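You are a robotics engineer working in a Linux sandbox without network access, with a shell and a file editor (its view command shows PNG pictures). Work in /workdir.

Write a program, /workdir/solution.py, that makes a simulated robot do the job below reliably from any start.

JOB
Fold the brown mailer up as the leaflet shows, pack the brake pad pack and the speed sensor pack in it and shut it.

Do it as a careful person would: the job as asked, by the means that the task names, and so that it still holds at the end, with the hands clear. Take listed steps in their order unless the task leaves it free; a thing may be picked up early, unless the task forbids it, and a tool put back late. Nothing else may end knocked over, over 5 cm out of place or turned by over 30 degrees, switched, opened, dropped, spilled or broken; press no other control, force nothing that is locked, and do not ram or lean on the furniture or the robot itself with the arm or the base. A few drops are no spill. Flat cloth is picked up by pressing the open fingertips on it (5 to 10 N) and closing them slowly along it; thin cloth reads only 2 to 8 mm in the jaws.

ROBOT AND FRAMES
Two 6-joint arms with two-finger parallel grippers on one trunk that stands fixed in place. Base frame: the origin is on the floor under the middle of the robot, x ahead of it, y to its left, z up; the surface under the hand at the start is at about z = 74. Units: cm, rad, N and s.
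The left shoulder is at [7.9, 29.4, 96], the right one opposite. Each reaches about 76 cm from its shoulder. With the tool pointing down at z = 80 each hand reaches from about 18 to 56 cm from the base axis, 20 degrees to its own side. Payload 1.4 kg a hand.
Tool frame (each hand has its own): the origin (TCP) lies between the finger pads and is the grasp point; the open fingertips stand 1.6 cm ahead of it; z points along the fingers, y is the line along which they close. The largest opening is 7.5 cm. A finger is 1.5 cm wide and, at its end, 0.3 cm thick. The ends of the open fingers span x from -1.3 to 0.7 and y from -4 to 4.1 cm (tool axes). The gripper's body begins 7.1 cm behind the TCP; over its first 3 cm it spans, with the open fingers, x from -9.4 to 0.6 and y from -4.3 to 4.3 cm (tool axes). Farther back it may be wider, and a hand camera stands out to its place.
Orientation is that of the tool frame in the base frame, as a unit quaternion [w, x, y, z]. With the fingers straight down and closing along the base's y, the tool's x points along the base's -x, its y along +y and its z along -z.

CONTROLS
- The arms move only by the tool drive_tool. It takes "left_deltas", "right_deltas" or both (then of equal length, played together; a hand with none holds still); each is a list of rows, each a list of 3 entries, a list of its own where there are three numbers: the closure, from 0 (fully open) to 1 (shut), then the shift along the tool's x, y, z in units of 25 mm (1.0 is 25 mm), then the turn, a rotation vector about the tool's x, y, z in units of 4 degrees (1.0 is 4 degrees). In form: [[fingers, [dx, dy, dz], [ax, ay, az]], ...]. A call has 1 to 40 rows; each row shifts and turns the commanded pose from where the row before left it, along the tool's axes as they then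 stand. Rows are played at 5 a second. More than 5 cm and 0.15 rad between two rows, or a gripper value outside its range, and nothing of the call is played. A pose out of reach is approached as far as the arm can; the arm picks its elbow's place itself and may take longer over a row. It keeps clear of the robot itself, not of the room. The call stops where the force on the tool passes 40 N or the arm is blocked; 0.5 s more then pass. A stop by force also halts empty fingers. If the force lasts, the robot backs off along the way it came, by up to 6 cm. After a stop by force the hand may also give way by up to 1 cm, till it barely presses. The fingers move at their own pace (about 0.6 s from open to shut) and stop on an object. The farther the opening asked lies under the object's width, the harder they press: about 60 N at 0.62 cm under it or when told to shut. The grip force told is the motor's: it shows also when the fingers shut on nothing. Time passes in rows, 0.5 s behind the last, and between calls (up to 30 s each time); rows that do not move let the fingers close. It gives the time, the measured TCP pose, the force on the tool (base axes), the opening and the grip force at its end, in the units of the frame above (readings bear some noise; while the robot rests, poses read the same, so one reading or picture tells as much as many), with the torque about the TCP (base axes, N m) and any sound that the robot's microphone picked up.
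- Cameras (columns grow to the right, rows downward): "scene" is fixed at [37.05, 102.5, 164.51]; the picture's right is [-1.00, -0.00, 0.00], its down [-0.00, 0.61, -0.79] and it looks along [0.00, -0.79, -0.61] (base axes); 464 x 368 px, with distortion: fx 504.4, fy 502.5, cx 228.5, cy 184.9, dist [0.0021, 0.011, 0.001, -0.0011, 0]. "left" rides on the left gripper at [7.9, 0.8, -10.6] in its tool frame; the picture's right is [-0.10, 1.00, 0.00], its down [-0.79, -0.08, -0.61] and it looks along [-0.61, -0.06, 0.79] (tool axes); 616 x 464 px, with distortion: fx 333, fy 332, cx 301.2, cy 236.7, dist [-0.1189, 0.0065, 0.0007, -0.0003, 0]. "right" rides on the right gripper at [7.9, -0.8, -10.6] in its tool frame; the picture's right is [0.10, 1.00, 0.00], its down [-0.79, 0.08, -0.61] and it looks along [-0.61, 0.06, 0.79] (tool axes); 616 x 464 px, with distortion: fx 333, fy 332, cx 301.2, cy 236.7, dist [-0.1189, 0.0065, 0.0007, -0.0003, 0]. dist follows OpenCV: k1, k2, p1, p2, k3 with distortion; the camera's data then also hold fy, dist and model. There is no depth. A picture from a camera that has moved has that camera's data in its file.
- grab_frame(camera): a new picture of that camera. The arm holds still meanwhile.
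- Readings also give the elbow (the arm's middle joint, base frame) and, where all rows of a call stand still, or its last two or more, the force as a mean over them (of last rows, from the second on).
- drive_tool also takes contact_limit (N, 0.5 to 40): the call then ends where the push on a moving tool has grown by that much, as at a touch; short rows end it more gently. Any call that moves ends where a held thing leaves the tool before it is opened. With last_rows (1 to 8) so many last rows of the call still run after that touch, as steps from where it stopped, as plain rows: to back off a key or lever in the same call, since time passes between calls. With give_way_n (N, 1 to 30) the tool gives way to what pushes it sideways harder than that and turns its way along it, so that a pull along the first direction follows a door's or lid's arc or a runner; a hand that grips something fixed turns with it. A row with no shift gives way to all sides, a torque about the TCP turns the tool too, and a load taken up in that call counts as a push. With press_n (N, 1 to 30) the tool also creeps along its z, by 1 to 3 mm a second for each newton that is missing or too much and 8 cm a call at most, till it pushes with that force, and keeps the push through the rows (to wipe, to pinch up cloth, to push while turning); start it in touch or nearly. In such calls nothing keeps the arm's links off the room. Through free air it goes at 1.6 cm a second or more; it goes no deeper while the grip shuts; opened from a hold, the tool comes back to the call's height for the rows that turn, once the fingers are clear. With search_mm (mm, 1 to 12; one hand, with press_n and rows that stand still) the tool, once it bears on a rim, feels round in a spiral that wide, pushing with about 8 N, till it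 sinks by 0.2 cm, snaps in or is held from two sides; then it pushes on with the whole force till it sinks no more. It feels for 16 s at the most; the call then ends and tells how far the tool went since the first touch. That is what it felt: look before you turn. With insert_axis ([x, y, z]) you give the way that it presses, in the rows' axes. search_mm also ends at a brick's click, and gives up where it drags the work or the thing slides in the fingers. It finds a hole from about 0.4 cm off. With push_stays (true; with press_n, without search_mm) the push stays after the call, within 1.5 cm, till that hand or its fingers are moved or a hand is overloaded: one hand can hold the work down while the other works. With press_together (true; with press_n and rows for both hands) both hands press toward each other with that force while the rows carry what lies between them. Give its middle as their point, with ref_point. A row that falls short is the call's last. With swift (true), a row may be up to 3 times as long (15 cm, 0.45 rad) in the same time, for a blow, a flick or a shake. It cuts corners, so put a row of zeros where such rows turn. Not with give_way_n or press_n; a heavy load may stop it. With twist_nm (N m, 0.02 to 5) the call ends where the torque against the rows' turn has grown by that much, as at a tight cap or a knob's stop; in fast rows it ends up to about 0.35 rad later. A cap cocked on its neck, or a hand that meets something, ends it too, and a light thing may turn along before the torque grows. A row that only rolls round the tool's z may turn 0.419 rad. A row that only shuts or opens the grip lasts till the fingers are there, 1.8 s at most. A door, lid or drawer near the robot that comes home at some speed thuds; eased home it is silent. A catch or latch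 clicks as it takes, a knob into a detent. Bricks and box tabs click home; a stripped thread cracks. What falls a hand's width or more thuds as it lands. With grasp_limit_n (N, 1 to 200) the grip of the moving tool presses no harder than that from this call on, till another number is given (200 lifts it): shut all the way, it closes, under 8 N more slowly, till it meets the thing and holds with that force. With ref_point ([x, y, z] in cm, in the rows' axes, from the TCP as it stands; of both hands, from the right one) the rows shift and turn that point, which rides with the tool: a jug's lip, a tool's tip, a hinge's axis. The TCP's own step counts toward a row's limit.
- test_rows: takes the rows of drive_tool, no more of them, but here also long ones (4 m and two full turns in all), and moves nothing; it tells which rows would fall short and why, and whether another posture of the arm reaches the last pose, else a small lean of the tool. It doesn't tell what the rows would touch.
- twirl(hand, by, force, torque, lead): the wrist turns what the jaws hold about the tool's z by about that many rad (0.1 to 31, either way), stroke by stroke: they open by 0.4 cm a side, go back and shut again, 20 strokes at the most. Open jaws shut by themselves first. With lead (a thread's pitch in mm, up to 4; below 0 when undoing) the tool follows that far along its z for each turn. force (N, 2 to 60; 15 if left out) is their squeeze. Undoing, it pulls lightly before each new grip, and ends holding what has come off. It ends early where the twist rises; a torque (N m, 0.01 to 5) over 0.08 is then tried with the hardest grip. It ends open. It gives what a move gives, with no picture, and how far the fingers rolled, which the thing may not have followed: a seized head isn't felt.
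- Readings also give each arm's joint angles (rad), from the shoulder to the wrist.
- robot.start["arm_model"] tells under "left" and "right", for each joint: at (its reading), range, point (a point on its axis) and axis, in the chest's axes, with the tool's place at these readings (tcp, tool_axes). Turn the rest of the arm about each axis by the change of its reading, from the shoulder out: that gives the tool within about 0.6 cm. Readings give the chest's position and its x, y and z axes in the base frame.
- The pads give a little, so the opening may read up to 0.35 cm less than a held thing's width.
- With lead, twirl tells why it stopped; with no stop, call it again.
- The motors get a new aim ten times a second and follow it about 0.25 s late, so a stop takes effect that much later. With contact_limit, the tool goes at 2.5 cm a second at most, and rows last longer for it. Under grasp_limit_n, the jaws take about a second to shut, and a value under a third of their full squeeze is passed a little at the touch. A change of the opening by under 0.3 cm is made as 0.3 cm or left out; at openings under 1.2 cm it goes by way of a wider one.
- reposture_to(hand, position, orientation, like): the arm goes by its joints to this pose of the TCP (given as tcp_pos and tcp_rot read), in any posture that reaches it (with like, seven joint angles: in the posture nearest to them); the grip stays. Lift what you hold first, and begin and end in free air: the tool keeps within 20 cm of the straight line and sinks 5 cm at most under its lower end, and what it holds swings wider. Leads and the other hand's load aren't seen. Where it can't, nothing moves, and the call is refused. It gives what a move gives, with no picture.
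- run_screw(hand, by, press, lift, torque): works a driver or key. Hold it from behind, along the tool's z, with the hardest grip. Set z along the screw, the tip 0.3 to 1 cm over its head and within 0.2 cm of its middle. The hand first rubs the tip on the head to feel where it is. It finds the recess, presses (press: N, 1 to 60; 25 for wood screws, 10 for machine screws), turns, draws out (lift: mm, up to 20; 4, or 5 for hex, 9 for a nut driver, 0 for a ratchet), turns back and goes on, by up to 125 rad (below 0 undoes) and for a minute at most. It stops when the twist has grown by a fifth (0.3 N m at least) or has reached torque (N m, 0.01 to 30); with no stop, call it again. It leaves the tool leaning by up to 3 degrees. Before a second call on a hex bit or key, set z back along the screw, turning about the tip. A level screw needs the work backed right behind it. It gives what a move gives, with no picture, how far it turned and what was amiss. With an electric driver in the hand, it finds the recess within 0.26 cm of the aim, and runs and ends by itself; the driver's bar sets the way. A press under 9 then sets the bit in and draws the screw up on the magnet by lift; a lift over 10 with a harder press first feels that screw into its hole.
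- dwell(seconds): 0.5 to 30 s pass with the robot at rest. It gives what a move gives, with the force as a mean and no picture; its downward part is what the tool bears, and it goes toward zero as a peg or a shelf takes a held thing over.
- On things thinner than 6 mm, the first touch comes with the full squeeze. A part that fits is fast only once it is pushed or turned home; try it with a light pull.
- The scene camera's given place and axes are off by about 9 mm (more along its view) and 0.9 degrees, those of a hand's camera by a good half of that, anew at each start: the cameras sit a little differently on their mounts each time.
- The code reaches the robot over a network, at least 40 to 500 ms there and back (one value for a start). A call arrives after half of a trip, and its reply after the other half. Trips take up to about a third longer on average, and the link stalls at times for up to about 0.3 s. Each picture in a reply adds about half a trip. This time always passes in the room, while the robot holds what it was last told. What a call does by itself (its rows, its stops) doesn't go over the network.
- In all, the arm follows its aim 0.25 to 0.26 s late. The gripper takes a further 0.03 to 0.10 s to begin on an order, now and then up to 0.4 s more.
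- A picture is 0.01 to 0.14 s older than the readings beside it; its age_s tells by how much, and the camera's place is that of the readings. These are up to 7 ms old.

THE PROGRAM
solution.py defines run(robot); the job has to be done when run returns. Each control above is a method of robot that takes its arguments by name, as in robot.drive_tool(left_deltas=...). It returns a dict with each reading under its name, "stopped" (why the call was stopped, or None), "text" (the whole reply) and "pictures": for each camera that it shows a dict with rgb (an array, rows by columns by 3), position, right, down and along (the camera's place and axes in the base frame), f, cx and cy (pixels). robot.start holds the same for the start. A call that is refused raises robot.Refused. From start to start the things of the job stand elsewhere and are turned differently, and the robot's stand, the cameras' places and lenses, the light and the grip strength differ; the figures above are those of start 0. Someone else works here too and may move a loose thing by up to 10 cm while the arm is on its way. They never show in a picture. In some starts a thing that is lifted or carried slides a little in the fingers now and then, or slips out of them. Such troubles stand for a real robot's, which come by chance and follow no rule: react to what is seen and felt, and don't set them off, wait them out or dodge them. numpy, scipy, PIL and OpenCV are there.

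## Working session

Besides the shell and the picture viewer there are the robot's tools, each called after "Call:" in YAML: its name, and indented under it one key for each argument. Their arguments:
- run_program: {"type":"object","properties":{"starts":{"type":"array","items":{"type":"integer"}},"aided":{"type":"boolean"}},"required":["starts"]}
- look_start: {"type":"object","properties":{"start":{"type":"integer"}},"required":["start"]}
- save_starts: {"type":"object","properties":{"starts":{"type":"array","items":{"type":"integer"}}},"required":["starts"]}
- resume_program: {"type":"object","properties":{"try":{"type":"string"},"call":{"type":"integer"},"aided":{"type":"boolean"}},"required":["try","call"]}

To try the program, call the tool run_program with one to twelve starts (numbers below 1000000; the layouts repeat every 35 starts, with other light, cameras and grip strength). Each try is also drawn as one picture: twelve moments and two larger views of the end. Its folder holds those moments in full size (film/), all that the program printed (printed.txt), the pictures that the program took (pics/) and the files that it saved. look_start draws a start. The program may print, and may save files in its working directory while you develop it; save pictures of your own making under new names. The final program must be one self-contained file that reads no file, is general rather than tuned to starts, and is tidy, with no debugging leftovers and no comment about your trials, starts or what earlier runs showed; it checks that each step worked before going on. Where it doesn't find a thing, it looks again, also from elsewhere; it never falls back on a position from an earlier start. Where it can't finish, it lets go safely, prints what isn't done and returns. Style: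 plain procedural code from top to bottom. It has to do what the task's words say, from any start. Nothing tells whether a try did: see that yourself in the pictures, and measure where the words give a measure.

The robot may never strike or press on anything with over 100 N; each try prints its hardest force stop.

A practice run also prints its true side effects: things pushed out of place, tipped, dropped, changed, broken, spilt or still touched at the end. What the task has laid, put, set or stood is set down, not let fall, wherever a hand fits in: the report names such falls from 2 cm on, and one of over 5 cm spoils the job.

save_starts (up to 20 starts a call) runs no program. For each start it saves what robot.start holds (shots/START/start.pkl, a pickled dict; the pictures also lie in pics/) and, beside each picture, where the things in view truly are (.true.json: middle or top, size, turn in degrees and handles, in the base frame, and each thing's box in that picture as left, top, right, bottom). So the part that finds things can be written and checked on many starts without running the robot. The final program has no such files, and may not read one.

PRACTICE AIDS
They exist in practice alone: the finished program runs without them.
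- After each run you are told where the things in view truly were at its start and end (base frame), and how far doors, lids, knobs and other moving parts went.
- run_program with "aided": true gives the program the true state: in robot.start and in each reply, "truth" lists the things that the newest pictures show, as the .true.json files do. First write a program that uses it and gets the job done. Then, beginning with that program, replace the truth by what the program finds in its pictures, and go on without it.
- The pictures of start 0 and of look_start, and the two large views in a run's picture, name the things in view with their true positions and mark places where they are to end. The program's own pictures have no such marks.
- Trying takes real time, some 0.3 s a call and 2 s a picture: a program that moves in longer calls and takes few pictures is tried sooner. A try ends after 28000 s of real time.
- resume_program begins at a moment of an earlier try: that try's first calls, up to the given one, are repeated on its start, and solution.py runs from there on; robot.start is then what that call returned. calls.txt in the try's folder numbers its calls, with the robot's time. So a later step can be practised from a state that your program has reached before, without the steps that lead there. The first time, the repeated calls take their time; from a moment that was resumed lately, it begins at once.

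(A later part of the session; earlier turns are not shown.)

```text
truly, parts that move: brown mailer back wall turns from 90 (shut) to 0 (open) degrees: -0 at the start, -0 to 134.2 on the way, 91 at the end; brown mailer right outer wall turns from 90 (shut) to 0 (open) degrees: -0 at the start, -5.7 to 91 on the way, 89.6 at the end; brown mailer front wall turns from 90 (shut) to 0 (open) degrees: 0 at the start, -11 to 146.9 on the way, 89.4 at the end; brown mailer right back ear turns from 90 (shut) to 0 (open) degrees: 0 at the start, -0.3 to 172 on the way, 89.5 at the end; brown mailer right wall top turns from 90 (shut) to 0 (open) degrees: 0 at the start, -3.2 to 98.9 on the way, 81.9 at the end; brown mailer right front ear turns from 90 (shut) to 0 (open) degrees: -0 at the start, -23.8 to 170.9 on the way, 89.5 at the end; brown mailer left front ear turns from 90 (shut) to 0 (open) degrees: -0 at the start, -23.8 to 170.2 on the way, 89.5 at the end; brown mailer left outer wall turns from 90 (shut) to 0 (open) degrees: -0 at the start, -0.4 to 90.5 on the way, 89.6 at the end
fold the back ear: the hands need more room for this
fold the front ear: the hands need more room for this
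fold the back ear: the hands need more room for this
fold the front ear: the hands need more room for this
raise a side wall: the hands need more room for this
lock a side wall: the hands need more room for this
lock a side wall: the hands need more room for this
pack the speed sensor pack: the left hand was held up
crease the tuck: the hands need more room for this
fold a wing: the hands need more room for this

start 4023: the program ran to its end; ended at 2447 s after 1114 calls; force stops 0; side effects: none; picture: runs/185_start4023/film.png
truly, at the start (base frame, cm): brown mailer middle [26.2, 26.5, 74.1], turned -27.0 degrees; brake pad pack middle [23.5, 59.7, 74.8], turned 145.0 degrees; brown mailer inside top [26.3, 26.9, 74.3], turned -27.0 degrees; speed sensor pack middle [51.4, 31.3, 74.8], turned 0.0 degrees; brown mailer back wall middle [30.0, 34.2, 74.1], turned to -0.0 degrees (shut 90.0, open 0.0); brown mailer lid middle [33.8, 41.7, 74.1], turned to -0.0 degrees (shut 90.0, open 0.0); brown mailer left back ear middle [19.7, 39.2, 74.1], turned to 0.0 degrees (shut 90.0, open 0.0); brown mailer left lid wing middle [24.7, 46.4, 74.1], turned to 0.0 degrees (shut 90.0, open 0.0); brown mailer right front ear middle [32.6, 13.8, 74.1], turned to -0.0 degrees (shut 90.0, open 0.0); brown mailer left outer wall middle [15.2, 32.1, 74.1], turned to -0.0 degrees (shut 90.0, open 0.0); brown mailer front wall middle [22.3, 18.9, 74.1], turned to 0.0 degrees (shut 90.0, open 0.0); brown mailer right back ear middle [40.2, 28.9, 74.1], turned to 0.0 degrees (shut 90.0, open 0.0); brown mailer tuck flap middle [37.5, 48.8, 74.1], turned to -0.0 degrees (shut 90.0, open 0.0); brown mailer right lid wing middle [43.1, 37.1, 74.1], turned to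 0.0 degrees (shut 90.0, open 0.0); brown mailer left inner wall middle [9.5, 35.0, 74.1], turned to 0.0 degrees (shut 90.0, open 0.0); brown mailer right outer wall middle [37.1, 21.0, 74.1], turned to -0.0 degrees (shut 90.0, open 0.0)
truly, at the end (base frame, cm): brown mailer left wall top middle [45.5, 31.9, 80.0], turned to 81.5 degrees (shut 90.0, open 0.0); brown mailer left lid wing middle [45.0, 31.1, 77.7], turned to 92.1 degrees (shut 90.0, open 0.0); brown mailer lid middle [40.4, 24.4, 79.8], turned to 90.2 degrees (shut 90.0, open 0.0); brown mailer left inner wall middle [45.2, 31.5, 77.2], turned to 97.7 degrees (shut 90.0, open 0.0); brown mailer left outer wall middle [45.6, 32.1, 77.1], turned to 89.6 degrees (shut 90.0, open 0.0); brown mailer tuck flap middle [35.9, 27.4, 77.2], turned to 89.4 degrees (shut 90.0, open 0.0); brown mailer front wall middle [35.7, 27.6, 77.0], turned to 89.4 degrees (shut 90.0, open 0.0); brown mailer right wall top middle [35.3, 16.9, 80.0], turned to 75.1 degrees (shut 90.0, open 0.0); brown mailer back wall middle [45.0, 21.3, 77.1], turned to 90.9 degrees (shut 90.0, open 0.0); brown mailer right inner wall middle [35.5, 17.2, 77.3], turned to 103.9 degrees (shut 90.0, open 0.0); brown mailer right outer wall middle [35.2, 16.7, 77.1], turned to 89.7 degrees (shut 90.0, open 0.0); leaflet middle [51.6, 62.0, 87.3], turned -52.0 degrees
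truly, parts that move: brown mailer back wall turns from 90 (shut) to 0 (open) degrees: -0 at the start, -0.1 to 135.5 on the way, 90.9 at the end; brown mailer lid turns from 90 (shut) to 0 (open) degrees: -0 at the start, -2.7 to 91.5 on the way, 90.2 at the end; brown mailer left back ear turns from 90 (shut) to 0 (open) degrees: 0 at the start, 0 to 154.7 on the way, 89.5 at the end; brown mailer left lid wing turns from 90 (shut) to 0 (open) degrees: 0 at the start, 0 to 163.4 on the way, 92.1 at the end; brown mailer right front ear turns from 90 (shut) to 0 (open) degrees: -0 at the start, -24.4 to 172 on the way, 89.5 at the end; brown mailer left outer wall turns from 90 (shut) to 0 (open) degrees: -0 at the start, -1.3 to 90.5 on the way, 89.6 at the end; brown mailer front wall turns from 90 (shut) to 0 (open) degrees: 0 at the start, -10.7 to 146.9 on the way, 89.4 at the end; brown mailer right back ear turns from 90 (shut) to 0 (open) degrees: 0 at the start, -0.1 to 172 on the way, 89.5 at the end
fold the back ear: the hands need more room for this
fold the front ear: the hands need more room for this
fold the back ear: the hands need more room for this
raise a side wall: the hands need more room for this
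lock a side wall: the hands need more room for this
lock a side wall: the hands need more room for this
crease the tuck: the hands need more room for this
fold a wing: the hands need more room for this

start 4025: the program ran to its end; ended at 1256 s after 693 calls; force stops 0; side effects: none; picture: runs/185_start4025/film.png
truly, at the start (base frame, cm): brown mailer middle [40.3, 8.5, 74.1], turned 168.0 degrees; brake pad pack middle [36.1, 30.3, 74.8], turned 172.0 degrees; brown mailer inside top [40.3, 8.1, 74.3], turned 168.0 degrees; speed sensor pack middle [41.0, -34.0, 74.8], turned -33.0 degrees; brown mailer right front ear middle [30.8, 19.0, 74.1], turned to -0.0 degrees (shut 90.0, open 0.0); brown mailer front wall middle [42.1, 16.8, 74.1], turned to 0.0 degrees (shut 90.0, open 0.0); brown mailer right outer wall middle [28.3, 10.9, 74.1], turned to -0.0 degrees (shut 90.0, open 0.0); brown mailer right wall top middle [25.2, 11.6, 74.1], turned to -0.0 degrees (shut 90.0, open 0.0); brown mailer right inner wall middle [22.1, 12.2, 74.1], turned to 0.0 degrees (shut 90.0, open 0.0); brown mailer right back ear middle [27.4, 2.5, 74.1], turned to 0.0 degrees (shut 90.0, open 0.0); brown mailer left front ear middle [53.3, 14.4, 74.1], turned to -0.0 degrees (shut 90.0, open 0.0); brown mailer back wall middle [38.6, 0.1, 74.1], turned to -0.0 degrees (shut 90.0, open 0.0); brown mailer left outer wall middle [52.3, 6.0, 74.1], turned to -0.0 degrees (shut 90.0, open 0.0); brown mailer left wall top middle [55.5, 5.3, 74.1], turned to 0.0 degrees (shut 90.0, open 0.0); brown mailer left back ear middle [49.9, -2.1, 74.1], turned to 0.0 degrees (shut 90.0, open 0.0); brown mailer right lid wing middle [26.8, -6.1, 74.1], turned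 to 0.0 degrees (shut 90.0, open 0.0)
truly, at the end (base frame, cm): brown mailer left wall top middle [37.3, 9.3, 80.0], turned to 80.5 degrees (shut 90.0, open 0.0); brown mailer left outer wall middle [37.3, 9.6, 77.1], turned to 89.6 degrees (shut 90.0, open 0.0); brown mailer right wall top middle [37.5, -8.7, 80.0], turned to 80.8 degrees (shut 90.0, open 0.0); brown mailer left inner wall middle [37.3, 8.9, 77.2], turned to 98.7 degrees (shut 90.0, open 0.0); brown mailer left lid wing middle [37.3, 8.4, 77.6], turned to 92.7 degrees (shut 90.0, open 0.0); brown mailer right outer wall middle [37.5, -9.1, 77.1], turned to 89.6 degrees (shut 90.0, open 0.0); brown mailer right inner wall middle [37.5, -8.4, 77.2], turned to 98.4 degrees (shut 90.0, open 0.0); brown mailer right lid wing middle [37.5, -7.8, 77.6], turned to 92.6 degrees (shut 90.0, open 0.0); brown mailer lid middle [37.5, 0.3, 79.7], turned to 91.1 degrees (shut 90.0, open 0.0); brown mailer front wall middle [31.7, 0.2, 77.0], turned to 89.4 degrees (shut 90.0, open 0.0); brown mailer back wall middle [43.0, 0.4, 77.1], turned to 91.0 degrees (shut 90.0, open 0.0)
truly, parts that move: brown mailer right front ear turns from 90 (shut) to 0 (open) degrees: -0 at the start, -23.4 to 169.5 on the way, 89.5 at the end; brown mailer front wall turns from 90 (shut) to 0 (open) degrees: 0 at the start, -8.2 to 146.5 on the way, 89.4 at the end; brown mailer right outer wall turns from 90 (shut) to 0 (open) degrees: -0 at the start, -0.7 to 90.5 on the way, 89.6 at the end; brown mailer right wall top turns from 90 (shut) to 0 (open) degrees: -0 at the start, -0 to 99.3 on the way, 80.8 at the end; brown mailer right inner wall turns from 90 (shut) to 0 (open) degrees: 0 at the start, 0 to 111.2 on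 the way, 98.4 at the end; brown mailer right back ear turns from 90 (shut) to 0 (open) degrees: 0 at the start, 0 to 152.9 on the way, 89.5 at the end; brown mailer left front ear turns from 90 (shut) to 0 (open) degrees: -0 at the start, -23.4 to 170.3 on the way, 89.5 at the end; brown mailer back wall turns from 90 (shut) to 0 (open) degrees: -0 at the start, -0.1 to 134.6 on the way, 91 at the end

start 4026: the program ran to its end; ended at 1483 s after 684 calls; force stops 0; side effects: none; picture: runs/185_start4026/film.png
truly, at the start (base frame, cm): brown mailer middle [49.8, -9.5, 74.1], turned -114.0 degrees; brake pad pack middle [40.8, 19.3, 74.8], turned -9.0 degrees; brown mailer inside top [50.2, -9.7, 74.3], turned -114.0 degrees; speed sensor pack middle [54.4, -38.2, 74.8], turned 180.0 degrees; brown mailer left front ear middle [46.9, 4.4, 74.1], turned to -0.0 degrees (shut 90.0, open 0.0); brown mailer right front ear middle [37.5, -16.5, 74.1], turned to -0.0 degrees (shut 90.0, open 0.0); brown mailer front wall middle [42.1, -6.0, 74.1], turned to 0.0 degrees (shut 90.0, open 0.0); brown mailer right wall top middle [43.5, -23.6, 74.1], turned to 0.0 degrees (shut 90.0, open 0.0); brown mailer right outer wall middle [44.8, -20.7, 74.1], turned to -0.0 degrees (shut 90.0, open 0.0); brown mailer right inner wall middle [42.2, -26.5, 74.1], turned to 0.0 degrees (shut 90.0, open 0.0); brown mailer left outer wall middle [54.9, 1.7, 74.1], turned to -0.0 degrees (shut 90.0, open 0.0); brown mailer left wall top middle [56.2, 4.6, 74.1], turned to 0.0 degrees (shut 90.0, open 0.0); brown mailer left inner wall middle [57.5, 7.5, 74.1], turned to 0.0 degrees (shut 90.0, open 0.0); brown mailer right back ear middle [52.8, -23.4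, 74.1], turned to 0.0 degrees (shut 90.0, open 0.0); brown mailer left back ear middle [62.2, -2.5, 74.1], turned to 0.0 degrees (shut 90.0, open 0.0); brown mailer back wall middle [57.7, -13.0, 74.1], turned to -0.0 degrees (shut 90.0, open 0.0)
truly, at the end (base frame, cm): brown mailer left wall top middle [41.5, 9.4, 80.0], turned to 81.4 degrees (shut 90.0, open 0.0); brown mailer right wall top middle [40.9, -8.6, 80.0], turned to 81.5 degrees (shut 90.0, open 0.0); brown mailer left outer wall middle [41.5, 9.8, 77.1], turned to 89.6 degrees (shut 90.0, open 0.0); brown mailer right outer wall middle [40.9, -8.9, 77.1], turned to 89.6 degrees (shut 90.0, open 0.0); brown mailer left inner wall middle [41.5, 9.1, 77.2], turned to 97.8 degrees (shut 90.0, open 0.0); brown mailer left lid wing middle [41.5, 8.6, 77.6], turned to 92.0 degrees (shut 90.0, open 0.0); brown mailer right lid wing middle [41.0, -7.7, 77.6], turned to 91.2 degrees (shut 90.0, open 0.0); brown mailer lid middle [41.2, 0.4, 79.8], turned to 90.9 degrees (shut 90.0, open 0.0); brown mailer front wall middle [35.5, 0.6, 77.0], turned to 89.4 degrees (shut 90.0, open 0.0); brown mailer back wall middle [46.8, 0.3, 77.1], turned to 91.0 degrees (shut 90.0, open 0.0)
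truly, parts that move: brown mailer left front ear turns from 90 (shut) to 0 (open) degrees: -0 at the start, -23.8 to 168.4 on the way, 89.5 at the end; brown mailer right front ear turns from 90 (shut) to 0 (open) degrees: -0 at the start, -23.8 to 169.7 on the way, 89.5 at the end; brown mailer front wall turns from 90 (shut) to 0 (open) degrees: 0 at the start, -9.8 to 146.7 on the way, 89.4 at the end; brown mailer right wall top turns from 90 (shut) to 0 (open) degrees: 0 at the start, 0 to 99.3 on the way, 81.5 at the end; brown mailer right outer wall turns from 90 (shut) to 0 (open) degrees: -0 at the start, -2.7 to 90.5 on the way, 89.6 at the end; brown mailer right inner wall turns from 90 (shut) to 0 (open) degrees: 0 at the start, 0 to 109.8 on the way, 97.7 at the end; brown mailer left outer wall turns from 90 (shut) to 0 (open) degrees: -0 at the start, -1.5 to 90.5 on the way, 89.6 at the end; brown mailer left wall top turns from 90 (shut) to 0 (open) degrees: 0 at the start, 0 to 99.5 on the way, 81.4 at the end

start 4027: the program ran to its end; ended at 1286 s after 707 calls; force stops 0; side effects: none; picture: runs/185_start4027/film.png
truly, at the start (base frame, cm): brown mailer middle [52.5, -7.0, 74.1], turned 73.0 degrees; brake pad pack middle [43.0, 28.3, 74.8], turned -77.0 degrees; brown mailer inside top [52.1, -6.9, 74.3], turned 73.0 degrees; speed sensor pack middle [32.5, -28.8, 74.8], turned -44.0 degrees; brown mailer left lid wing middle [33.1, -11.8, 74.1], turned to 0.0 degrees (shut 90.0, open 0.0); brown mailer right lid wing middle [39.3, 7.9, 74.1], turned to 0.0 degrees (shut 90.0, open 0.0); brown mailer left back ear middle [41.0, -15.5, 74.1], turned to 0.0 degrees (shut 90.0, open 0.0); brown mailer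 tuck flap middle [28.6, 0.4, 74.1], turned to -0.0 degrees (shut 90.0, open 0.0); brown mailer lid middle [36.3, -2.0, 74.1], turned to -0.0 degrees (shut 90.0, open 0.0); brown mailer back wall middle [44.3, -4.5, 74.1], turned to -0.0 degrees (shut 90.0, open 0.0); brown mailer right back ear middle [47.9, 6.4, 74.1], turned to 0.0 degrees (shut 90.0, open 0.0); brown mailer left outer wall middle [48.8, -18.7, 74.1], turned to -0.0 degrees (shut 90.0, open 0.0); brown mailer left wall top middle [47.8, -21.8, 74.1], turned to 0.0 degrees (shut 90.0, open 0.0); brown mailer left inner wall middle [46.9, -24.8, 74.1], turned to 0.0 degrees (shut 90.0, open 0.0); brown mailer right outer wall middle [56.1, 4.7, 74.1], turned to -0.0 degrees (shut 90.0, open 0.0); brown mailer right wall top middle [57.1, 7.7, 74.1], turned to 0.0 degrees (shut 90.0, open 0.0)
truly, at the end (base frame, cm): brown mailer left wall top middle [40.2, 9.2, 80.0], turned to 80.5 degrees (shut 90.0, open 0.0); brown mailer right wall top middle [40.1, -8.8, 80.0], turned to 85.0 degrees (shut 90.0, open 0.0); brown mailer left outer wall middle [40.2, 9.6, 77.1], turned to 89.6 degrees (shut 90.0, open 0.0); brown mailer left lid wing middle [40.2, 8.3, 77.7], turned to 92.7 degrees (shut 90.0, open 0.0); brown mailer left inner wall middle [40.1, 8.8, 77.2], turned to 98.7 degrees (shut 90.0, open 0.0); brown mailer right outer wall middle [40.1, -9.1, 77.1], turned to 89.5 degrees (shut 90.0, open 0.0); brown mailer right lid wing middle [40.1, -7.9, 77.7], turned to 91.8 degrees (shut 90.0, open 0.0); brown mailer right inner wall middle [40.1, -8.4, 77.2], turned to 94.3 degrees (shut 90.0, open 0.0); brown mailer lid middle [40.2, 0.2, 79.8], turned to 90.1 degrees (shut 90.0, open 0.0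); brown mailer tuck flap middle [34.7, 0.2, 77.2], turned to 89.5 degrees (shut 90.0, open 0.0); brown mailer front wall middle [34.4, 0.2, 77.0], turned to 89.4 degrees (shut 90.0, open 0.0); brown mailer back wall middle [45.7, 0.2, 77.1], turned to 91.0 degrees (shut 90.0, open 0.0)
truly, parts that move: brown mailer left lid wing turns from 90 (shut) to 0 (open) degrees: 0 at the start, 0 to 163.7 on the way, 92.7 at the end; brown mailer right lid wing turns from 90 (shut) to 0 (open) degrees: 0 at the start, 0 to 162.9 on the way, 91.8 at the end; brown mailer left back ear turns from 90 (shut) to 0 (open) degrees: 0 at the start, -0.1 to 157.1 on the way, 89.5 at the end; brown mailer tuck flap turns from 90 (shut) to 0 (open) degrees: -0 at the start, -0.3 to 139.7 on the way, 89.5 at the end; brown mailer lid turns from 90 (shut) to 0 (open) degrees: -0 at the start, -2.9 to 91.5 on the way, 90.1 at the end; brown mailer back wall turns from 90 (shut) to 0 (open) degrees: -0 at the start, -0 to 135.9 on the way, 91 at the end; brown mailer right back ear turns from 90 (shut) to 0 (open) degrees: 0 at the start, -0.4 to 150.1 on the way, 89.5 at the end; brown mailer left outer wall turns from 90 (shut) to 0 (open) degrees: -0 at the start, -1.2 to 90.5 on the way, 89.6 at the end

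start 4028: the program ran to its end; ended at 1457 s after 677 calls; force stops 0; side effects: none; picture: runs/185_start4028/film.png
truly, at the start (base frame, cm): brown mailer middle [45.9, -7.3, 74.1], turned 99.0 degrees; brake pad pack middle [37.6, 42.4, 74.8], turned -130.0 degrees; brown mailer inside top [45.5, -7.4, 74.3], turned 99.0 degrees; speed sensor pack middle [32.6, -32.7, 74.8], turned -109.0 degrees; brown mailer left lid wing middle [30.7, -20.2, 74.1], turned to 0.0 degrees (shut 90.0, open 0.0); brown mailer lid middle [29.2, -10.0, 74.1], turned to -0.0 degrees (shut 90.0, open 0.0); brown mailer tuck flap middle [21.2, -11.3, 74.1], turned to -0.0 degrees (shut 90.0, open 0.0); brown mailer left back ear middle [39.4, -20.0, 74.1], turned to 0.0 degrees (shut 90.0, open 0.0); brown mailer back wall middle [37.4, -8.7, 74.1], turned to -0.0 degrees (shut 90.0, open 0.0); brown mailer right lid wing middle [27.5, 0.2, 74.1], turned to 0.0 degrees (shut 90.0, open 0.0); brown mailer left outer wall middle [47.8, -19.4, 74.1], turned to -0.0 degrees (shut 90.0, open 0.0); brown mailer left wall top middle [48.3, -22.6, 74.1], turned to 0.0 degrees (shut 90.0, open 0.0); brown mailer left inner wall middle [48.8, -25.8, 74.1], turned to 0.0 degrees (shut 90.0, open 0.0); brown mailer right back ear middle [35.8, 2.7, 74.1], turned to 0.0 degrees (shut 90.0, open 0.0); brown mailer right outer wall middle [44.0, 4.8, 74.1], turned to -0.0 degrees (shut 90.0, open 0.0); brown mailer left front ear middle [56.0, -17.4, 74.1], turned to -0.0 degrees (shut 90.0, open 0.0)
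truly, at the end (base frame, cm): brown mailer right wall top middle [38.7, -8.5, 80.0], turned to 83.6 degrees (shut 90.0, open 0.0); brown mailer left wall top middle [38.5, 9.5, 80.0], turned to 82.8 degrees (shut 90.0, open 0.0); brown mailer right outer wall middle [38.7, -8.9, 77.1], turned to 89.6 degrees (shut 90.0, open 0.0); brown mailer right lid wing middle [38.7, -7.6, 77.7], turned to 92.7 degrees (shut 90.0, open 0.0); brown mailer left outer wall middle [38.5, 9.8, 77.1], turned to 89.6 degrees (shut 90.0, open 0.0); brown mailer left lid wing middle [38.6, 8.5, 77.7], turned to 93.6 degrees (shut 90.0, open 0.0); brown mailer left inner wall middle [38.5, 9.1, 77.2], turned to 96.4 degrees (shut 90.0, open 0.0); brown mailer lid middle [38.7, 0.5, 79.8], turned to 90.3 degrees (shut 90.0, open 0.0); brown mailer back wall middle [44.2, 0.5, 77.1], turned to 91.0 degrees (shut 90.0, open 0.0); brown mailer front wall middle [33.0, 0.4, 77.0], turned to 89.4 degrees (shut 90.0, open 0.0)
truly, parts that move: brown mailer left lid wing turns from 90 (shut) to 0 (open) degrees: 0 at the start, 0 to 165.1 on the way, 93.6 at the end; brown mailer lid turns from 90 (shut) to 0 (open) degrees: -0 at the start, -2.9 to 91.5 on the way, 90.3 at the end; brown mailer tuck flap turns from 90 (shut) to 0 (open) degrees: -0 at the start, -0 to 144.7 on the way, 89.3 at the end; brown mailer left back ear turns from 90 (shut) to 0 (open) degrees: 0 at the start, -0.2 to 158 on the way, 89.5 at the end; brown mailer back wall turns from 90 (shut) to 0 (open) degrees: -0 at the start, -0 to 134.9 on the way, 91 at the end; brown mailer right lid wing turns from 90 (shut) to 0 (open) degrees: 0 at the start, 0 to 163.7 on the way, 92.7 at the end; brown mailer left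 outer wall turns from 90 (shut) to 0 (open) degrees: -0 at the start, -0.6 to 90.5 on the way, 89.6 at the end; brown mailer left wall top turns from 90 (shut) to 0 (open) degrees: 0 at the start, 0 to 99.6 on the way, 82.8 at the end

start 4029: the program ran to its end; ended at 1468 s after 763 calls; force stops 0; side effects: none; picture: runs/185_start4029/film.png
truly, at the start (base frame, cm): brown mailer middle [45.1, -20.3, 74.1], turned 153.0 degrees; brake pad pack middle [61.9, -4.9, 74.8], turned -6.0 degrees; brown mailer inside top [45.0, -20.6, 74.3], turned 153.0 degrees; speed sensor pack middle [31.7, -59.2, 74.8], turned -96.0 degrees; brown mailer right lid wing middle [28.2, -30.8, 74.1], turned to 0.0 degrees (shut 90.0, open 0.0); brown mailer tuck flap middle [33.9, -42.5, 74.1], turned to -0.0 degrees (shut 90.0, open 0.0); brown mailer lid middle [37.5, -35.4, 74.1], turned to -0.0 degrees (shut 90.0, open 0.0); brown mailer right back ear middle [31.1, -22.6, 74.1], turned to 0.0 degrees (shut 90.0, open 0.0); brown mailer back wall middle [41.3, -27.9, 74.1], turned to -0.0 degrees (shut 90.0, open 0.0); brown mailer left lid wing middle [46.7, -40.1, 74.1], turned to 0.0 degrees (shut 90.0, open 0.0); brown mailer right outer wall middle [34.2, -14.7, 74.1], turned to -0.0 degrees (shut 90.0, open 0.0); brown mailer right wall top middle [31.3, -13.3, 74.1], turned to -0.0 degrees (shut 90.0, open 0.0); brown mailer right inner wall middle [28.5, -11.8, 74.1], turned to -0.0 degrees (shut 90.0, open 0.0); brown mailer left back ear middle [51.6, -33.0, 74.1], turned to 0.0 degrees (shut 90.0, open 0.0); brown mailer right front ear middle [38.7, -7.6, 74.1], turned to -0.0 degrees (shut 90.0, open 0.0); brown mailer left outer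 wall middle [56.1, -25.8, 74.1], turned to -0.0 degrees (shut 90.0, open 0.0)
truly, at the end (base frame, cm): brown mailer right wall top middle [40.9, -15.1, 80.0], turned to 81.0 degrees (shut 90.0, open 0.0); brown mailer left wall top middle [41.2, 3.0, 80.0], turned to 80.7 degrees (shut 90.0, open 0.0); brown mailer right outer wall middle [40.9, -15.4, 77.1], turned to 89.6 degrees (shut 90.0, open 0.0); brown mailer right lid wing middle [40.9, -14.2, 77.6], turned to 92.1 degrees (shut 90.0, open 0.0); brown mailer right inner wall middle [40.9, -14.7, 77.2], turned to 98.2 degrees (shut 90.0, open 0.0); brown mailer left outer wall middle [41.2, 3.3, 77.1], turned to 89.6 degrees (shut 90.0, open 0.0); brown mailer left lid wing middle [41.2, 2.1, 77.6], turned to 90.7 degrees (shut 90.0, open 0.0); brown mailer left inner wall middle [41.2, 2.6, 77.2], turned to 98.5 degrees (shut 90.0, open 0.0); brown mailer lid middle [41.1, -6.1, 79.7], turned to 91.3 degrees (shut 90.0, open 0.0); brown mailer front wall middle [35.4, -5.9, 77.0], turned to 89.4 degrees (shut 90.0, open 0.0); brown mailer tuck flap middle [35.7, -6.0, 76.9], turned to 88.2 degrees (shut 90.0, open 0.0); brown mailer back wall middle [46.6, -6.2, 77.1], turned to 91.0 degrees (shut 90.0, open 0.0); leaflet middle [70.9, -52.5, 87.3], turned -142.0 degrees
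truly, parts that move: brown mailer right lid wing turns from 90 (shut) to 0 (open) degrees: 0 at the start, 0 to 163.1 on the way, 92.1 at the end; brown mailer tuck flap turns from 90 (shut) to 0 (open) degrees: -0 at the start, -0 to 144.3 on the way, 88.2 at the end; brown mailer lid turns from 90 (shut) to 0 (open) degrees: -0 at the start, -3.4 to 91.5 on the way, 91.3 at the end; brown mailer right back ear turns from 90 (shut) to 0 (open) degrees: 0 at the start, -0.1 to 147.7 on the way, 89.5 at the end; brown mailer back wall turns from 90 (shut) to 0 (open) degrees: -0 at the start, -0 to 135.6 on the way, 91 at the end; brown mailer left lid wing turns from 90 (shut) to 0 (open) degrees: 0 at the start, 0 to 160.3 on the way, 90.7 at the end; brown mailer right outer wall turns from 90 (shut) to 0 (open) degrees: -0 at the start, -1.2 to 90.5 on the way, 89.6 at the end; brown mailer right wall top turns from 90 (shut) to 0 (open) degrees: -0 at the start, -0 to 99.3 on the way, 81 at the end

start 4030: the program ran to its end; ended at 1350 s after 708 calls; force stops 1, the hardest at 40 N; side effects: none; picture: runs/185_start4030/film.png
truly, at the start (base frame, cm): brown mailer middle [48.9, -6.0, 74.1], turned -7.0 degrees; brake pad pack middle [33.6, 19.2, 74.8], turned -171.0 degrees; brown mailer inside top [49.0, -5.6, 74.3], turned -7.0 degrees; speed sensor pack middle [41.5, -25.2, 74.8], turned 113.0 degrees; brown mailer left lid wing middle [40.6, 12.1, 74.1], turned to 0.0 degrees (shut 90.0, open 0.0); brown mailer left back ear middle [38.5, 3.7, 74.1], turned to 0.0 degrees (shut 90.0, open 0.0); brown mailer left inner wall middle [30.4, -3.9, 74.1], turned to 0.0 degrees (shut 90.0, open 0.0); brown mailer left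 wall top middle [33.5, -4.2, 74.1], turned to 0.0 degrees (shut 90.0, open 0.0); brown mailer left outer wall middle [36.7, -4.6, 74.1], turned to -0.0 degrees (shut 90.0, open 0.0); brown mailer lid middle [50.9, 10.8, 74.1], turned to -0.0 degrees (shut 90.0, open 0.0); brown mailer left front ear middle [36.5, -13.0, 74.1], turned to -0.0 degrees (shut 90.0, open 0.0); brown mailer back wall middle [49.9, 2.5, 74.1], turned to -0.0 degrees (shut 90.0, open 0.0); brown mailer tuck flap middle [51.8, 18.8, 74.1], turned to -0.0 degrees (shut 90.0, open 0.0); brown mailer front wall middle [47.9, -14.5, 74.1], turned to 0.0 degrees (shut 90.0, open 0.0); brown mailer right lid wing middle [61.1, 9.8, 74.1], turned to 0.0 degrees (shut 90.0, open 0.0); brown mailer right back ear middle [61.3, 1.1, 74.1], turned to 0.0 degrees (shut 90.0, open 0.0)
truly, at the end (base frame, cm): brown mailer left wall top middle [39.8, 8.4, 80.0], turned to 80.0 degrees (shut 90.0, open 0.0); brown mailer right wall top middle [38.6, -9.6, 80.0], turned to 82.1 degrees (shut 90.0, open 0.0); brown mailer left outer wall middle [39.8, 8.8, 77.1], turned to 89.6 degrees (shut 90.0, open 0.0); brown mailer left lid wing middle [39.7, 7.6, 77.7], turned to 91.6 degrees (shut 90.0, open 0.0); brown mailer left inner wall middle [39.7, 8.1, 77.2], turned to 99.2 degrees (shut 90.0, open 0.0); brown mailer right outer wall middle [38.6, -9.9, 77.1], turned to 89.6 degrees (shut 90.0, open 0.0); brown mailer right lid wing middle [38.7, -8.7, 77.7], turned to 91.8 degrees (shut 90.0, open 0.0); brown mailer right inner wall middle [38.7, -9.2, 77.2], turned to 97.1 degrees (shut 90.0, open 0.0); brown mailer lid middle [39.3, -0.6, 79.8], turned to 90.4 degrees (shut 90.0, open 0.0); brown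 mailer tuck flap middle [33.8, -0.2, 77.1], turned to 89.2 degrees (shut 90.0, open 0.0); brown mailer front wall middle [33.5, -0.2, 77.0], turned to 89.4 degrees (shut 90.0, open 0.0); brown mailer back wall middle [44.8, -0.9, 77.1], turned to 91.0 degrees (shut 90.0, open 0.0)
truly, parts that move: brown mailer left lid wing turns from 90 (shut) to 0 (open) degrees: 0 at the start, 0 to 162.1 on the way, 91.6 at the end; brown mailer left back ear turns from 90 (shut) to 0 (open) degrees: 0 at the start, -3 to 150.1 on the way, 89.5 at the end; brown mailer left inner wall turns from 90 (shut) to 0 (open) degrees: 0 at the start, 0 to 108.9 on the way, 99.2 at the end; brown mailer left wall top turns from 90 (shut) to 0 (open) degrees: 0 at the start, 0 to 99.4 on the way, 80 at the end; brown mailer left outer wall turns from 90 (shut) to 0 (open) degrees: -0 at the start, -2.1 to 90.5 on the way, 89.6 at the end; brown mailer lid turns from 90 (shut) to 0 (open) degrees: -0 at the start, -3.3 to 91.5 on the way, 90.4 at the end; brown mailer left front ear turns from 90 (shut) to 0 (open) degrees: -0 at the start, -24.3 to 170 on the way, 89.5 at the end; brown mailer back wall turns from 90 (shut) to 0 (open) degrees: -0 at the start, -0.1 to 136.5 on the way, 91 at the end
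pack the speed sensor pack: the fingers did not close on the pack

start 4017: the program ran to its end; ended at 1543 s after 804 calls; force stops 0; side effects: none; picture: runs/185_start4017/film.png
truly, at the start (base frame, cm): brown mailer middle [45.6, -26.8, 74.1], turned 140.0 degrees; brake pad pack middle [52.7, -5.6, 74.8], turned -168.0 degrees; brown mailer inside top [45.4, -27.2, 74.3], turned 140.0 degrees; speed sensor pack middle [14.5, -46.7, 74.8], turned -48.0 degrees; brown mailer tuck flap middle [29.5, -45.9, 74.1], turned to -0.0 degrees (shut 90.0, open 0.0); brown mailer lid middle [34.7, -39.8, 74.1], turned to -0.0 degrees (shut 90.0, open 0.0); brown mailer right lid wing middle [26.7, -33.1, 74.1], turned to 0.0 degrees (shut 90.0, open 0.0); brown mailer left lid wing middle [42.5, -46.5, 74.1], turned to 0.0 degrees (shut 90.0, open 0.0); leaflet middle [51.6, -60.0, 87.3], turned -149.0 degrees; brown mailer back wall middle [40.1, -33.4, 74.1], turned to -0.0 degrees (shut 90.0, open 0.0); brown mailer right back ear middle [31.4, -25.8, 74.1], turned to 0.0 degrees (shut 90.0, open 0.0); brown mailer left back ear middle [48.9, -40.7, 74.1], turned to 0.0 degrees (shut 90.0, open 0.0)
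truly, at the end (base frame, cm): brown mailer right wall top middle [42.6, -14.8, 80.0], turned to 82.6 degrees (shut 90.0, open 0.0); brown mailer right outer wall middle [42.6, -15.1, 77.1], turned to 89.6 degrees (shut 90.0, open 0.0); brown mailer right lid wing middle [42.6, -13.8, 77.8], turned to 93.3 degrees (shut 90.0, open 0.0); brown mailer right inner wall middle [42.6, -14.4, 77.2], turned to 96.6 degrees (shut 90.0, open 0.0); brown mailer left wall top middle [44.0, 3.2, 80.0], turned to 80.8 degrees (shut 90.0, open 0.0); brown mailer lid middle [43.4, -5.8, 79.9], turned to 89.1 degrees (shut 90.0, open 0.0); brown mailer left outer wall middle [44.1, 3.5, 77.1], turned to 89.6 degrees (shut 90.0, open 0.0); brown mailer left lid wing middle [43.9, 2.3, 77.8], turned to 91.8 degrees (shut 90.0, open 0.0); brown mailer left inner wall middle [44.0, 2.8, 77.2], turned to 98.4 degrees (shut 90.0, open 0.0); brown mailer tuck flap middle [37.9, -5.4, 77.4], turned to 90.4 degrees (shut 90.0, open 0.0); brown mailer front wall middle [37.6, -5.3, 77.0], turned to 89.4 degrees (shut 90.0, open 0.0); brown mailer back wall middle [48.9, -6.2, 77.1], turned to 90.9 degrees (shut 90.0, open 0.0); leaflet middle [51.6, -60.0, 87.3], turned -149.0 degrees
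truly, parts that move: brown mailer tuck flap turns from 90 (shut) to 0 (open) degrees: -0 at the start, -0 to 136.2 on the way, 90.4 at the end; brown mailer lid turns from 90 (shut) to 0 (open) degrees: -0 at the start, -3.1 to 91.5 on the way, 89.1 at the end; brown mailer right lid wing turns from 90 (shut) to 0 (open) degrees: 0 at the start, 0 to 164.9 on the way, 93.3 at the end; brown mailer left lid wing turns from 90 (shut) to 0 (open) degrees: 0 at the start, 0 to 162.3 on the way, 91.8 at the end; brown mailer back wall turns from 90 (shut) to 0 (open) degrees: -0 at the start, -0 to 136.2 on the way, 90.9 at the end; brown mailer right back ear turns from 90 (shut) to 0 (open) degrees: 0 at the start, -0.1 to 157.1 on the way, 89.5 at the end; brown mailer left back ear turns from 90 (shut) to 0 (open) degrees: 0 at the start, -0.2 to 152.5 on the way, 89.5 at the end; brown mailer right outer wall turns from 90 (shut) to 0 (open) degrees: -0 at the start, -1.4 to 90.5 on the way, 89.6 at the end
fold the back ear: the hands need more room for this
pack the speed sensor pack: the right hand was held up
pack the speed sensor pack: the right hand was held up
fold a wing: the hands need more room for this

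start 4005: the program ran to its end; ended at 1745 s after 828 calls; force stops 1, the hardest at 40 N; side effects: none; picture: runs/185_start4005/film.png
truly, at the start (base frame, cm): brown mailer middle [37.4, -19.6, 74.1], turned -140.0 degrees; brake pad pack middle [56.8, 2.9, 74.8], turned 11.0 degrees; brown mailer inside top [37.6, -19.9, 74.3], turned -140.0 degrees; speed sensor pack middle [23.9, -45.9, 74.8], turned -55.0 degrees; brown mailer right back ear middle [34.0, -33.5, 74.1], turned to 0.0 degrees (shut 90.0, open 0.0); brown mailer right wall top middle [25.5, -29.6, 74.1], turned to 0.0 degrees (shut 90.0, open 0.0); brown mailer right outer wall middle [28.0, -27.5, 74.1], turned to -0.0 degrees (shut 90.0, open 0.0); brown mailer right inner wall middle [23.1, -31.6, 74.1], turned to 0.0 degrees (shut 90.0, open 0.0); brown mailer right lid wing middle [40.4, -39.3, 74.1], turned to 0.0 degrees (shut 90.0, open 0.0); brown mailer right front ear middle [23.2, -20.5, 74.1], turned to -0.0 degrees (shut 90.0, open 0.0); brown mailer back wall middle [42.9, -26.2, 74.1], turned to -0.0 degrees (shut 90.0, open 0.0); brown mailer lid middle [48.2, -32.6, 74.1], turned to -0.0 degrees (shut 90.0, open 0.0); brown mailer front wall middle [31.9, -13.1, 74.1], turned to 0.0 degrees (shut 90.0, open 0.0); brown mailer tuck flap middle [53.4, -38.8, 74.1], turned to -0.0 degrees (shut 90.0, open 0.0); brown mailer left back ear middle [51.6, -18.7, 74.1], turned to 0.0 degrees (shut 90.0, open 0.0); brown mailer left outer wall middle [46.8, -11.8, 74.1], turned to -0.0 degrees (shut 90.0, open 0.0)
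truly, at the end (base frame, cm): brown mailer right wall top middle [42.2, -13.7, 80.0], turned to 82.1 degrees (shut 90.0, open 0.0); brown mailer right outer wall middle [42.2, -14.0, 77.1], turned to 89.6 degrees (shut 90.0, open 0.0); brown mailer right lid wing middle [42.3, -12.8, 77.8], turned to 91.9 degrees (shut 90.0, open 0.0); brown mailer right inner wall middle [42.3, -13.3, 77.2], turned to 97.1 degrees (shut 90.0, open 0.0); brown mailer left wall top middle [43.5, 4.3, 80.0], turned to 82.5 degrees (shut 90.0, open 0.0); brown mailer lid middle [42.9, -4.7, 79.9], turned to 89.8 degrees (shut 90.0, open 0.0); brown mailer left outer wall middle [43.5, 4.6, 77.1], turned to 89.6 degrees (shut 90.0, open 0.0); brown mailer left lid wing middle [43.4, 3.4, 77.8], turned to 91.9 degrees (shut 90.0, open 0.0); brown mailer left inner wall middle [43.5, 3.9, 77.2], turned to 96.7 degrees (shut 90.0, open 0.0); brown mailer tuck flap middle [37.5, -4.3, 77.3], turned to 89.8 degrees (shut 90.0, open 0.0); brown mailer front wall middle [37.2, -4.3, 77.0], turned to 89.4 degrees (shut 90.0, open 0.0); brown mailer back wall middle [48.5, -5.1, 77.1], turned to 91.0 degrees (shut 90.0, open 0.0); leaflet middle [65.2, -52.1, 87.3], turned -135.0 degrees
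truly, parts that move: brown mailer right back ear turns from 90 (shut) to 0 (open) degrees: 0 at the start, -0.1 to 153.4 on the way, 89.5 at the end; brown mailer right wall top turns from 90 (shut) to 0 (open) degrees: 0 at the start, 0 to 99.3 on the way, 82.1 at the end; brown mailer right outer wall turns from 90 (shut) to 0 (open) degrees: -0 at the start, -1.7 to 90.5 on the way, 89.6 at the end; brown mailer right inner wall turns from 90 (shut) to 0 (open) degrees: 0 at the start, 0 to 109.9 on the way, 97.1 at the end; brown mailer right lid wing turns from 90 (shut) to 0 (open) degrees: 0 at the start, 0 to 162.3 on the way, 91.9 at the end; brown mailer right front ear turns from 90 (shut) to 0 (open) degrees: -0 at the start, -26.3 to 168.7 on the way, 89.5 at the end; brown mailer back wall turns from 90 (shut) to 0 (open) degrees: -0 at the start, -0 to 135.4 on the way, 91 at the end; brown mailer lid turns from 90 (shut) to 0 (open) degrees: -0 at the start, -3.8 to 91.5 on the way, 89.8 at the end
set the brake pad pack aside: the right hand was held up
lock a side wall: the right hand was held up
```

```bash
cd /workdir && cat chk.py && python3 chk.py 185 && cmp solution.py old/final_185.py && cmp solution.py runs/185_start4005/solution.py && echo same
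```

```text
import sys,glob,cv2,numpy as np
rows=[]
for d in sorted(glob.glob('/workdir/runs/%s_*'%sys.argv[1])):
    fs=sorted([f for f in glob.glob(d+'/pics/*.png') if 'scene' not in f],key=lambda f:int(f.split('/')[-1].split('_')[0]))
    best=None
    for f in fs[len(fs)*2//3:]:
        im=cv2.imread(f); L=np.log(cv2.GaussianBlur(im.astype('f4'),(0,0),1)+8); y=L[...,1]-L[...,0]; r=L[...,2]-L[...,1]
        R=(r-y>.33)&(L.mean(2)>3.3); B=(y<-.25)&(r<-.1)
        if R.sum()>150 and B.sum()>150:
            a,b=np.argwhere(R).mean(0),np.argwhere(B).mean(0)
            if np.linalg.norm(a-b)<110 and (best is None or min(R.sum(),B.sum())>best[0]): best=(min(R.sum(),B.sum()),im,(a+b)/2)
    def crop(im,c,h=130):
        y,x=int(np.clip(c[0],h,im.shape[0]-h)),int(np.clip(c[1],h,im.shape[1]-h)); return cv2.resize(im[y-h:y+h,x-h:x+h],(230,230))
    A=crop(*best[1:]) if best else np.zeros((230,230,3),'u1')
    im=cv2.imread(fs[-1]); L=np.log(im.astype('f4')+8); C=(L[...,1]-L[...,0]>.25)&(L[...,2]-L[...,1]>0.05)
    E=crop(im,np.median(np.argwhere(C),0),150)
    t=np.hstack([A,E]); cv2.putText(t,d.split('start')[1],(4,18),0,.6,(0,255,255),2); rows.append(t)
while len(rows)%3: rows.append(0*rows[0])
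cv2.imwrite('/workdir/v/chk.png',np.vstack([np.hstack(rows[i:i+3]) for i in range(0,len(rows),3)]))
same
```

View /workdir/v/chk.png

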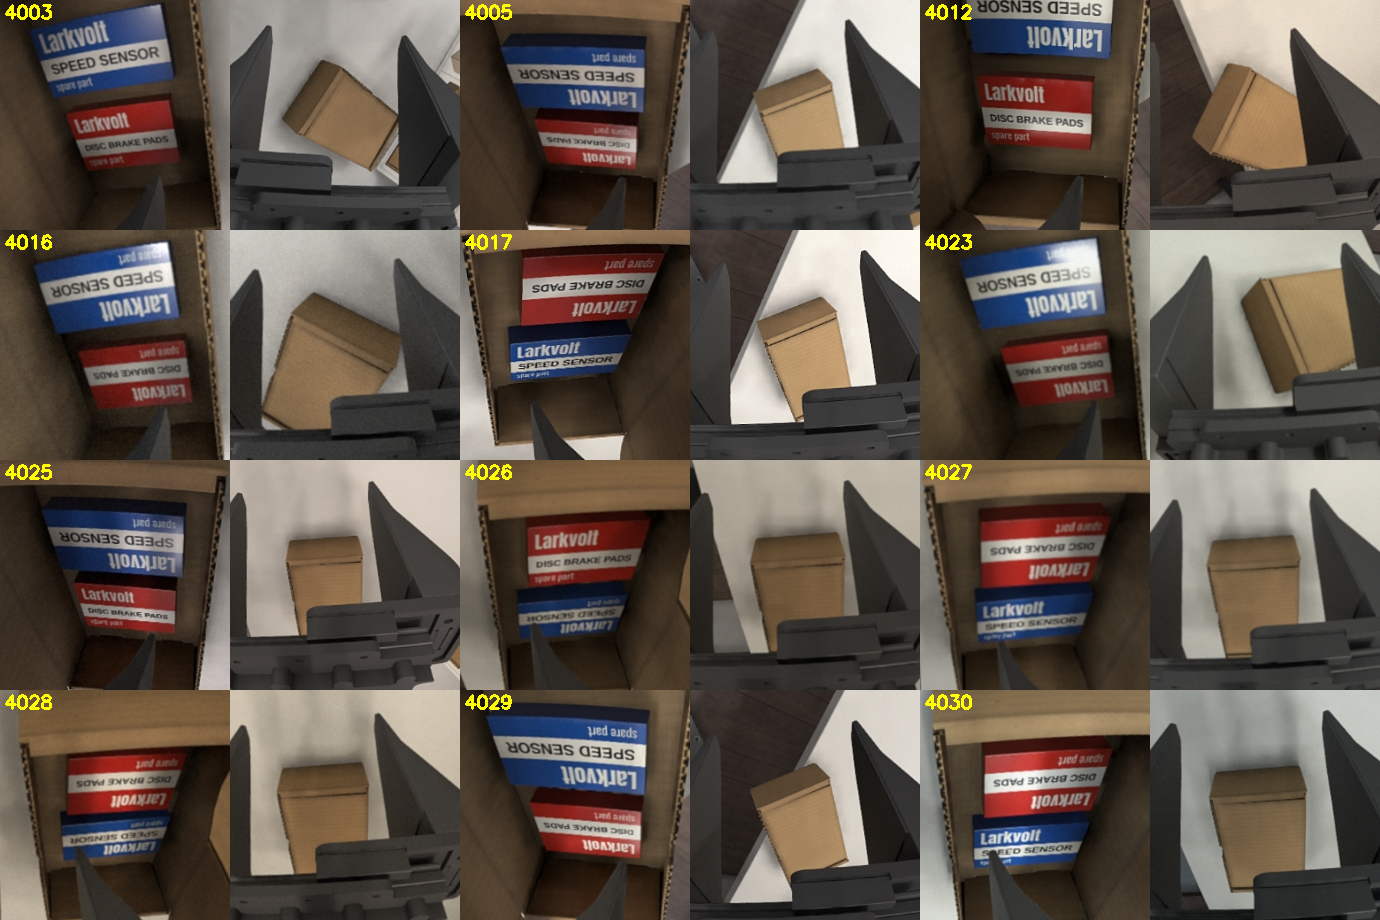

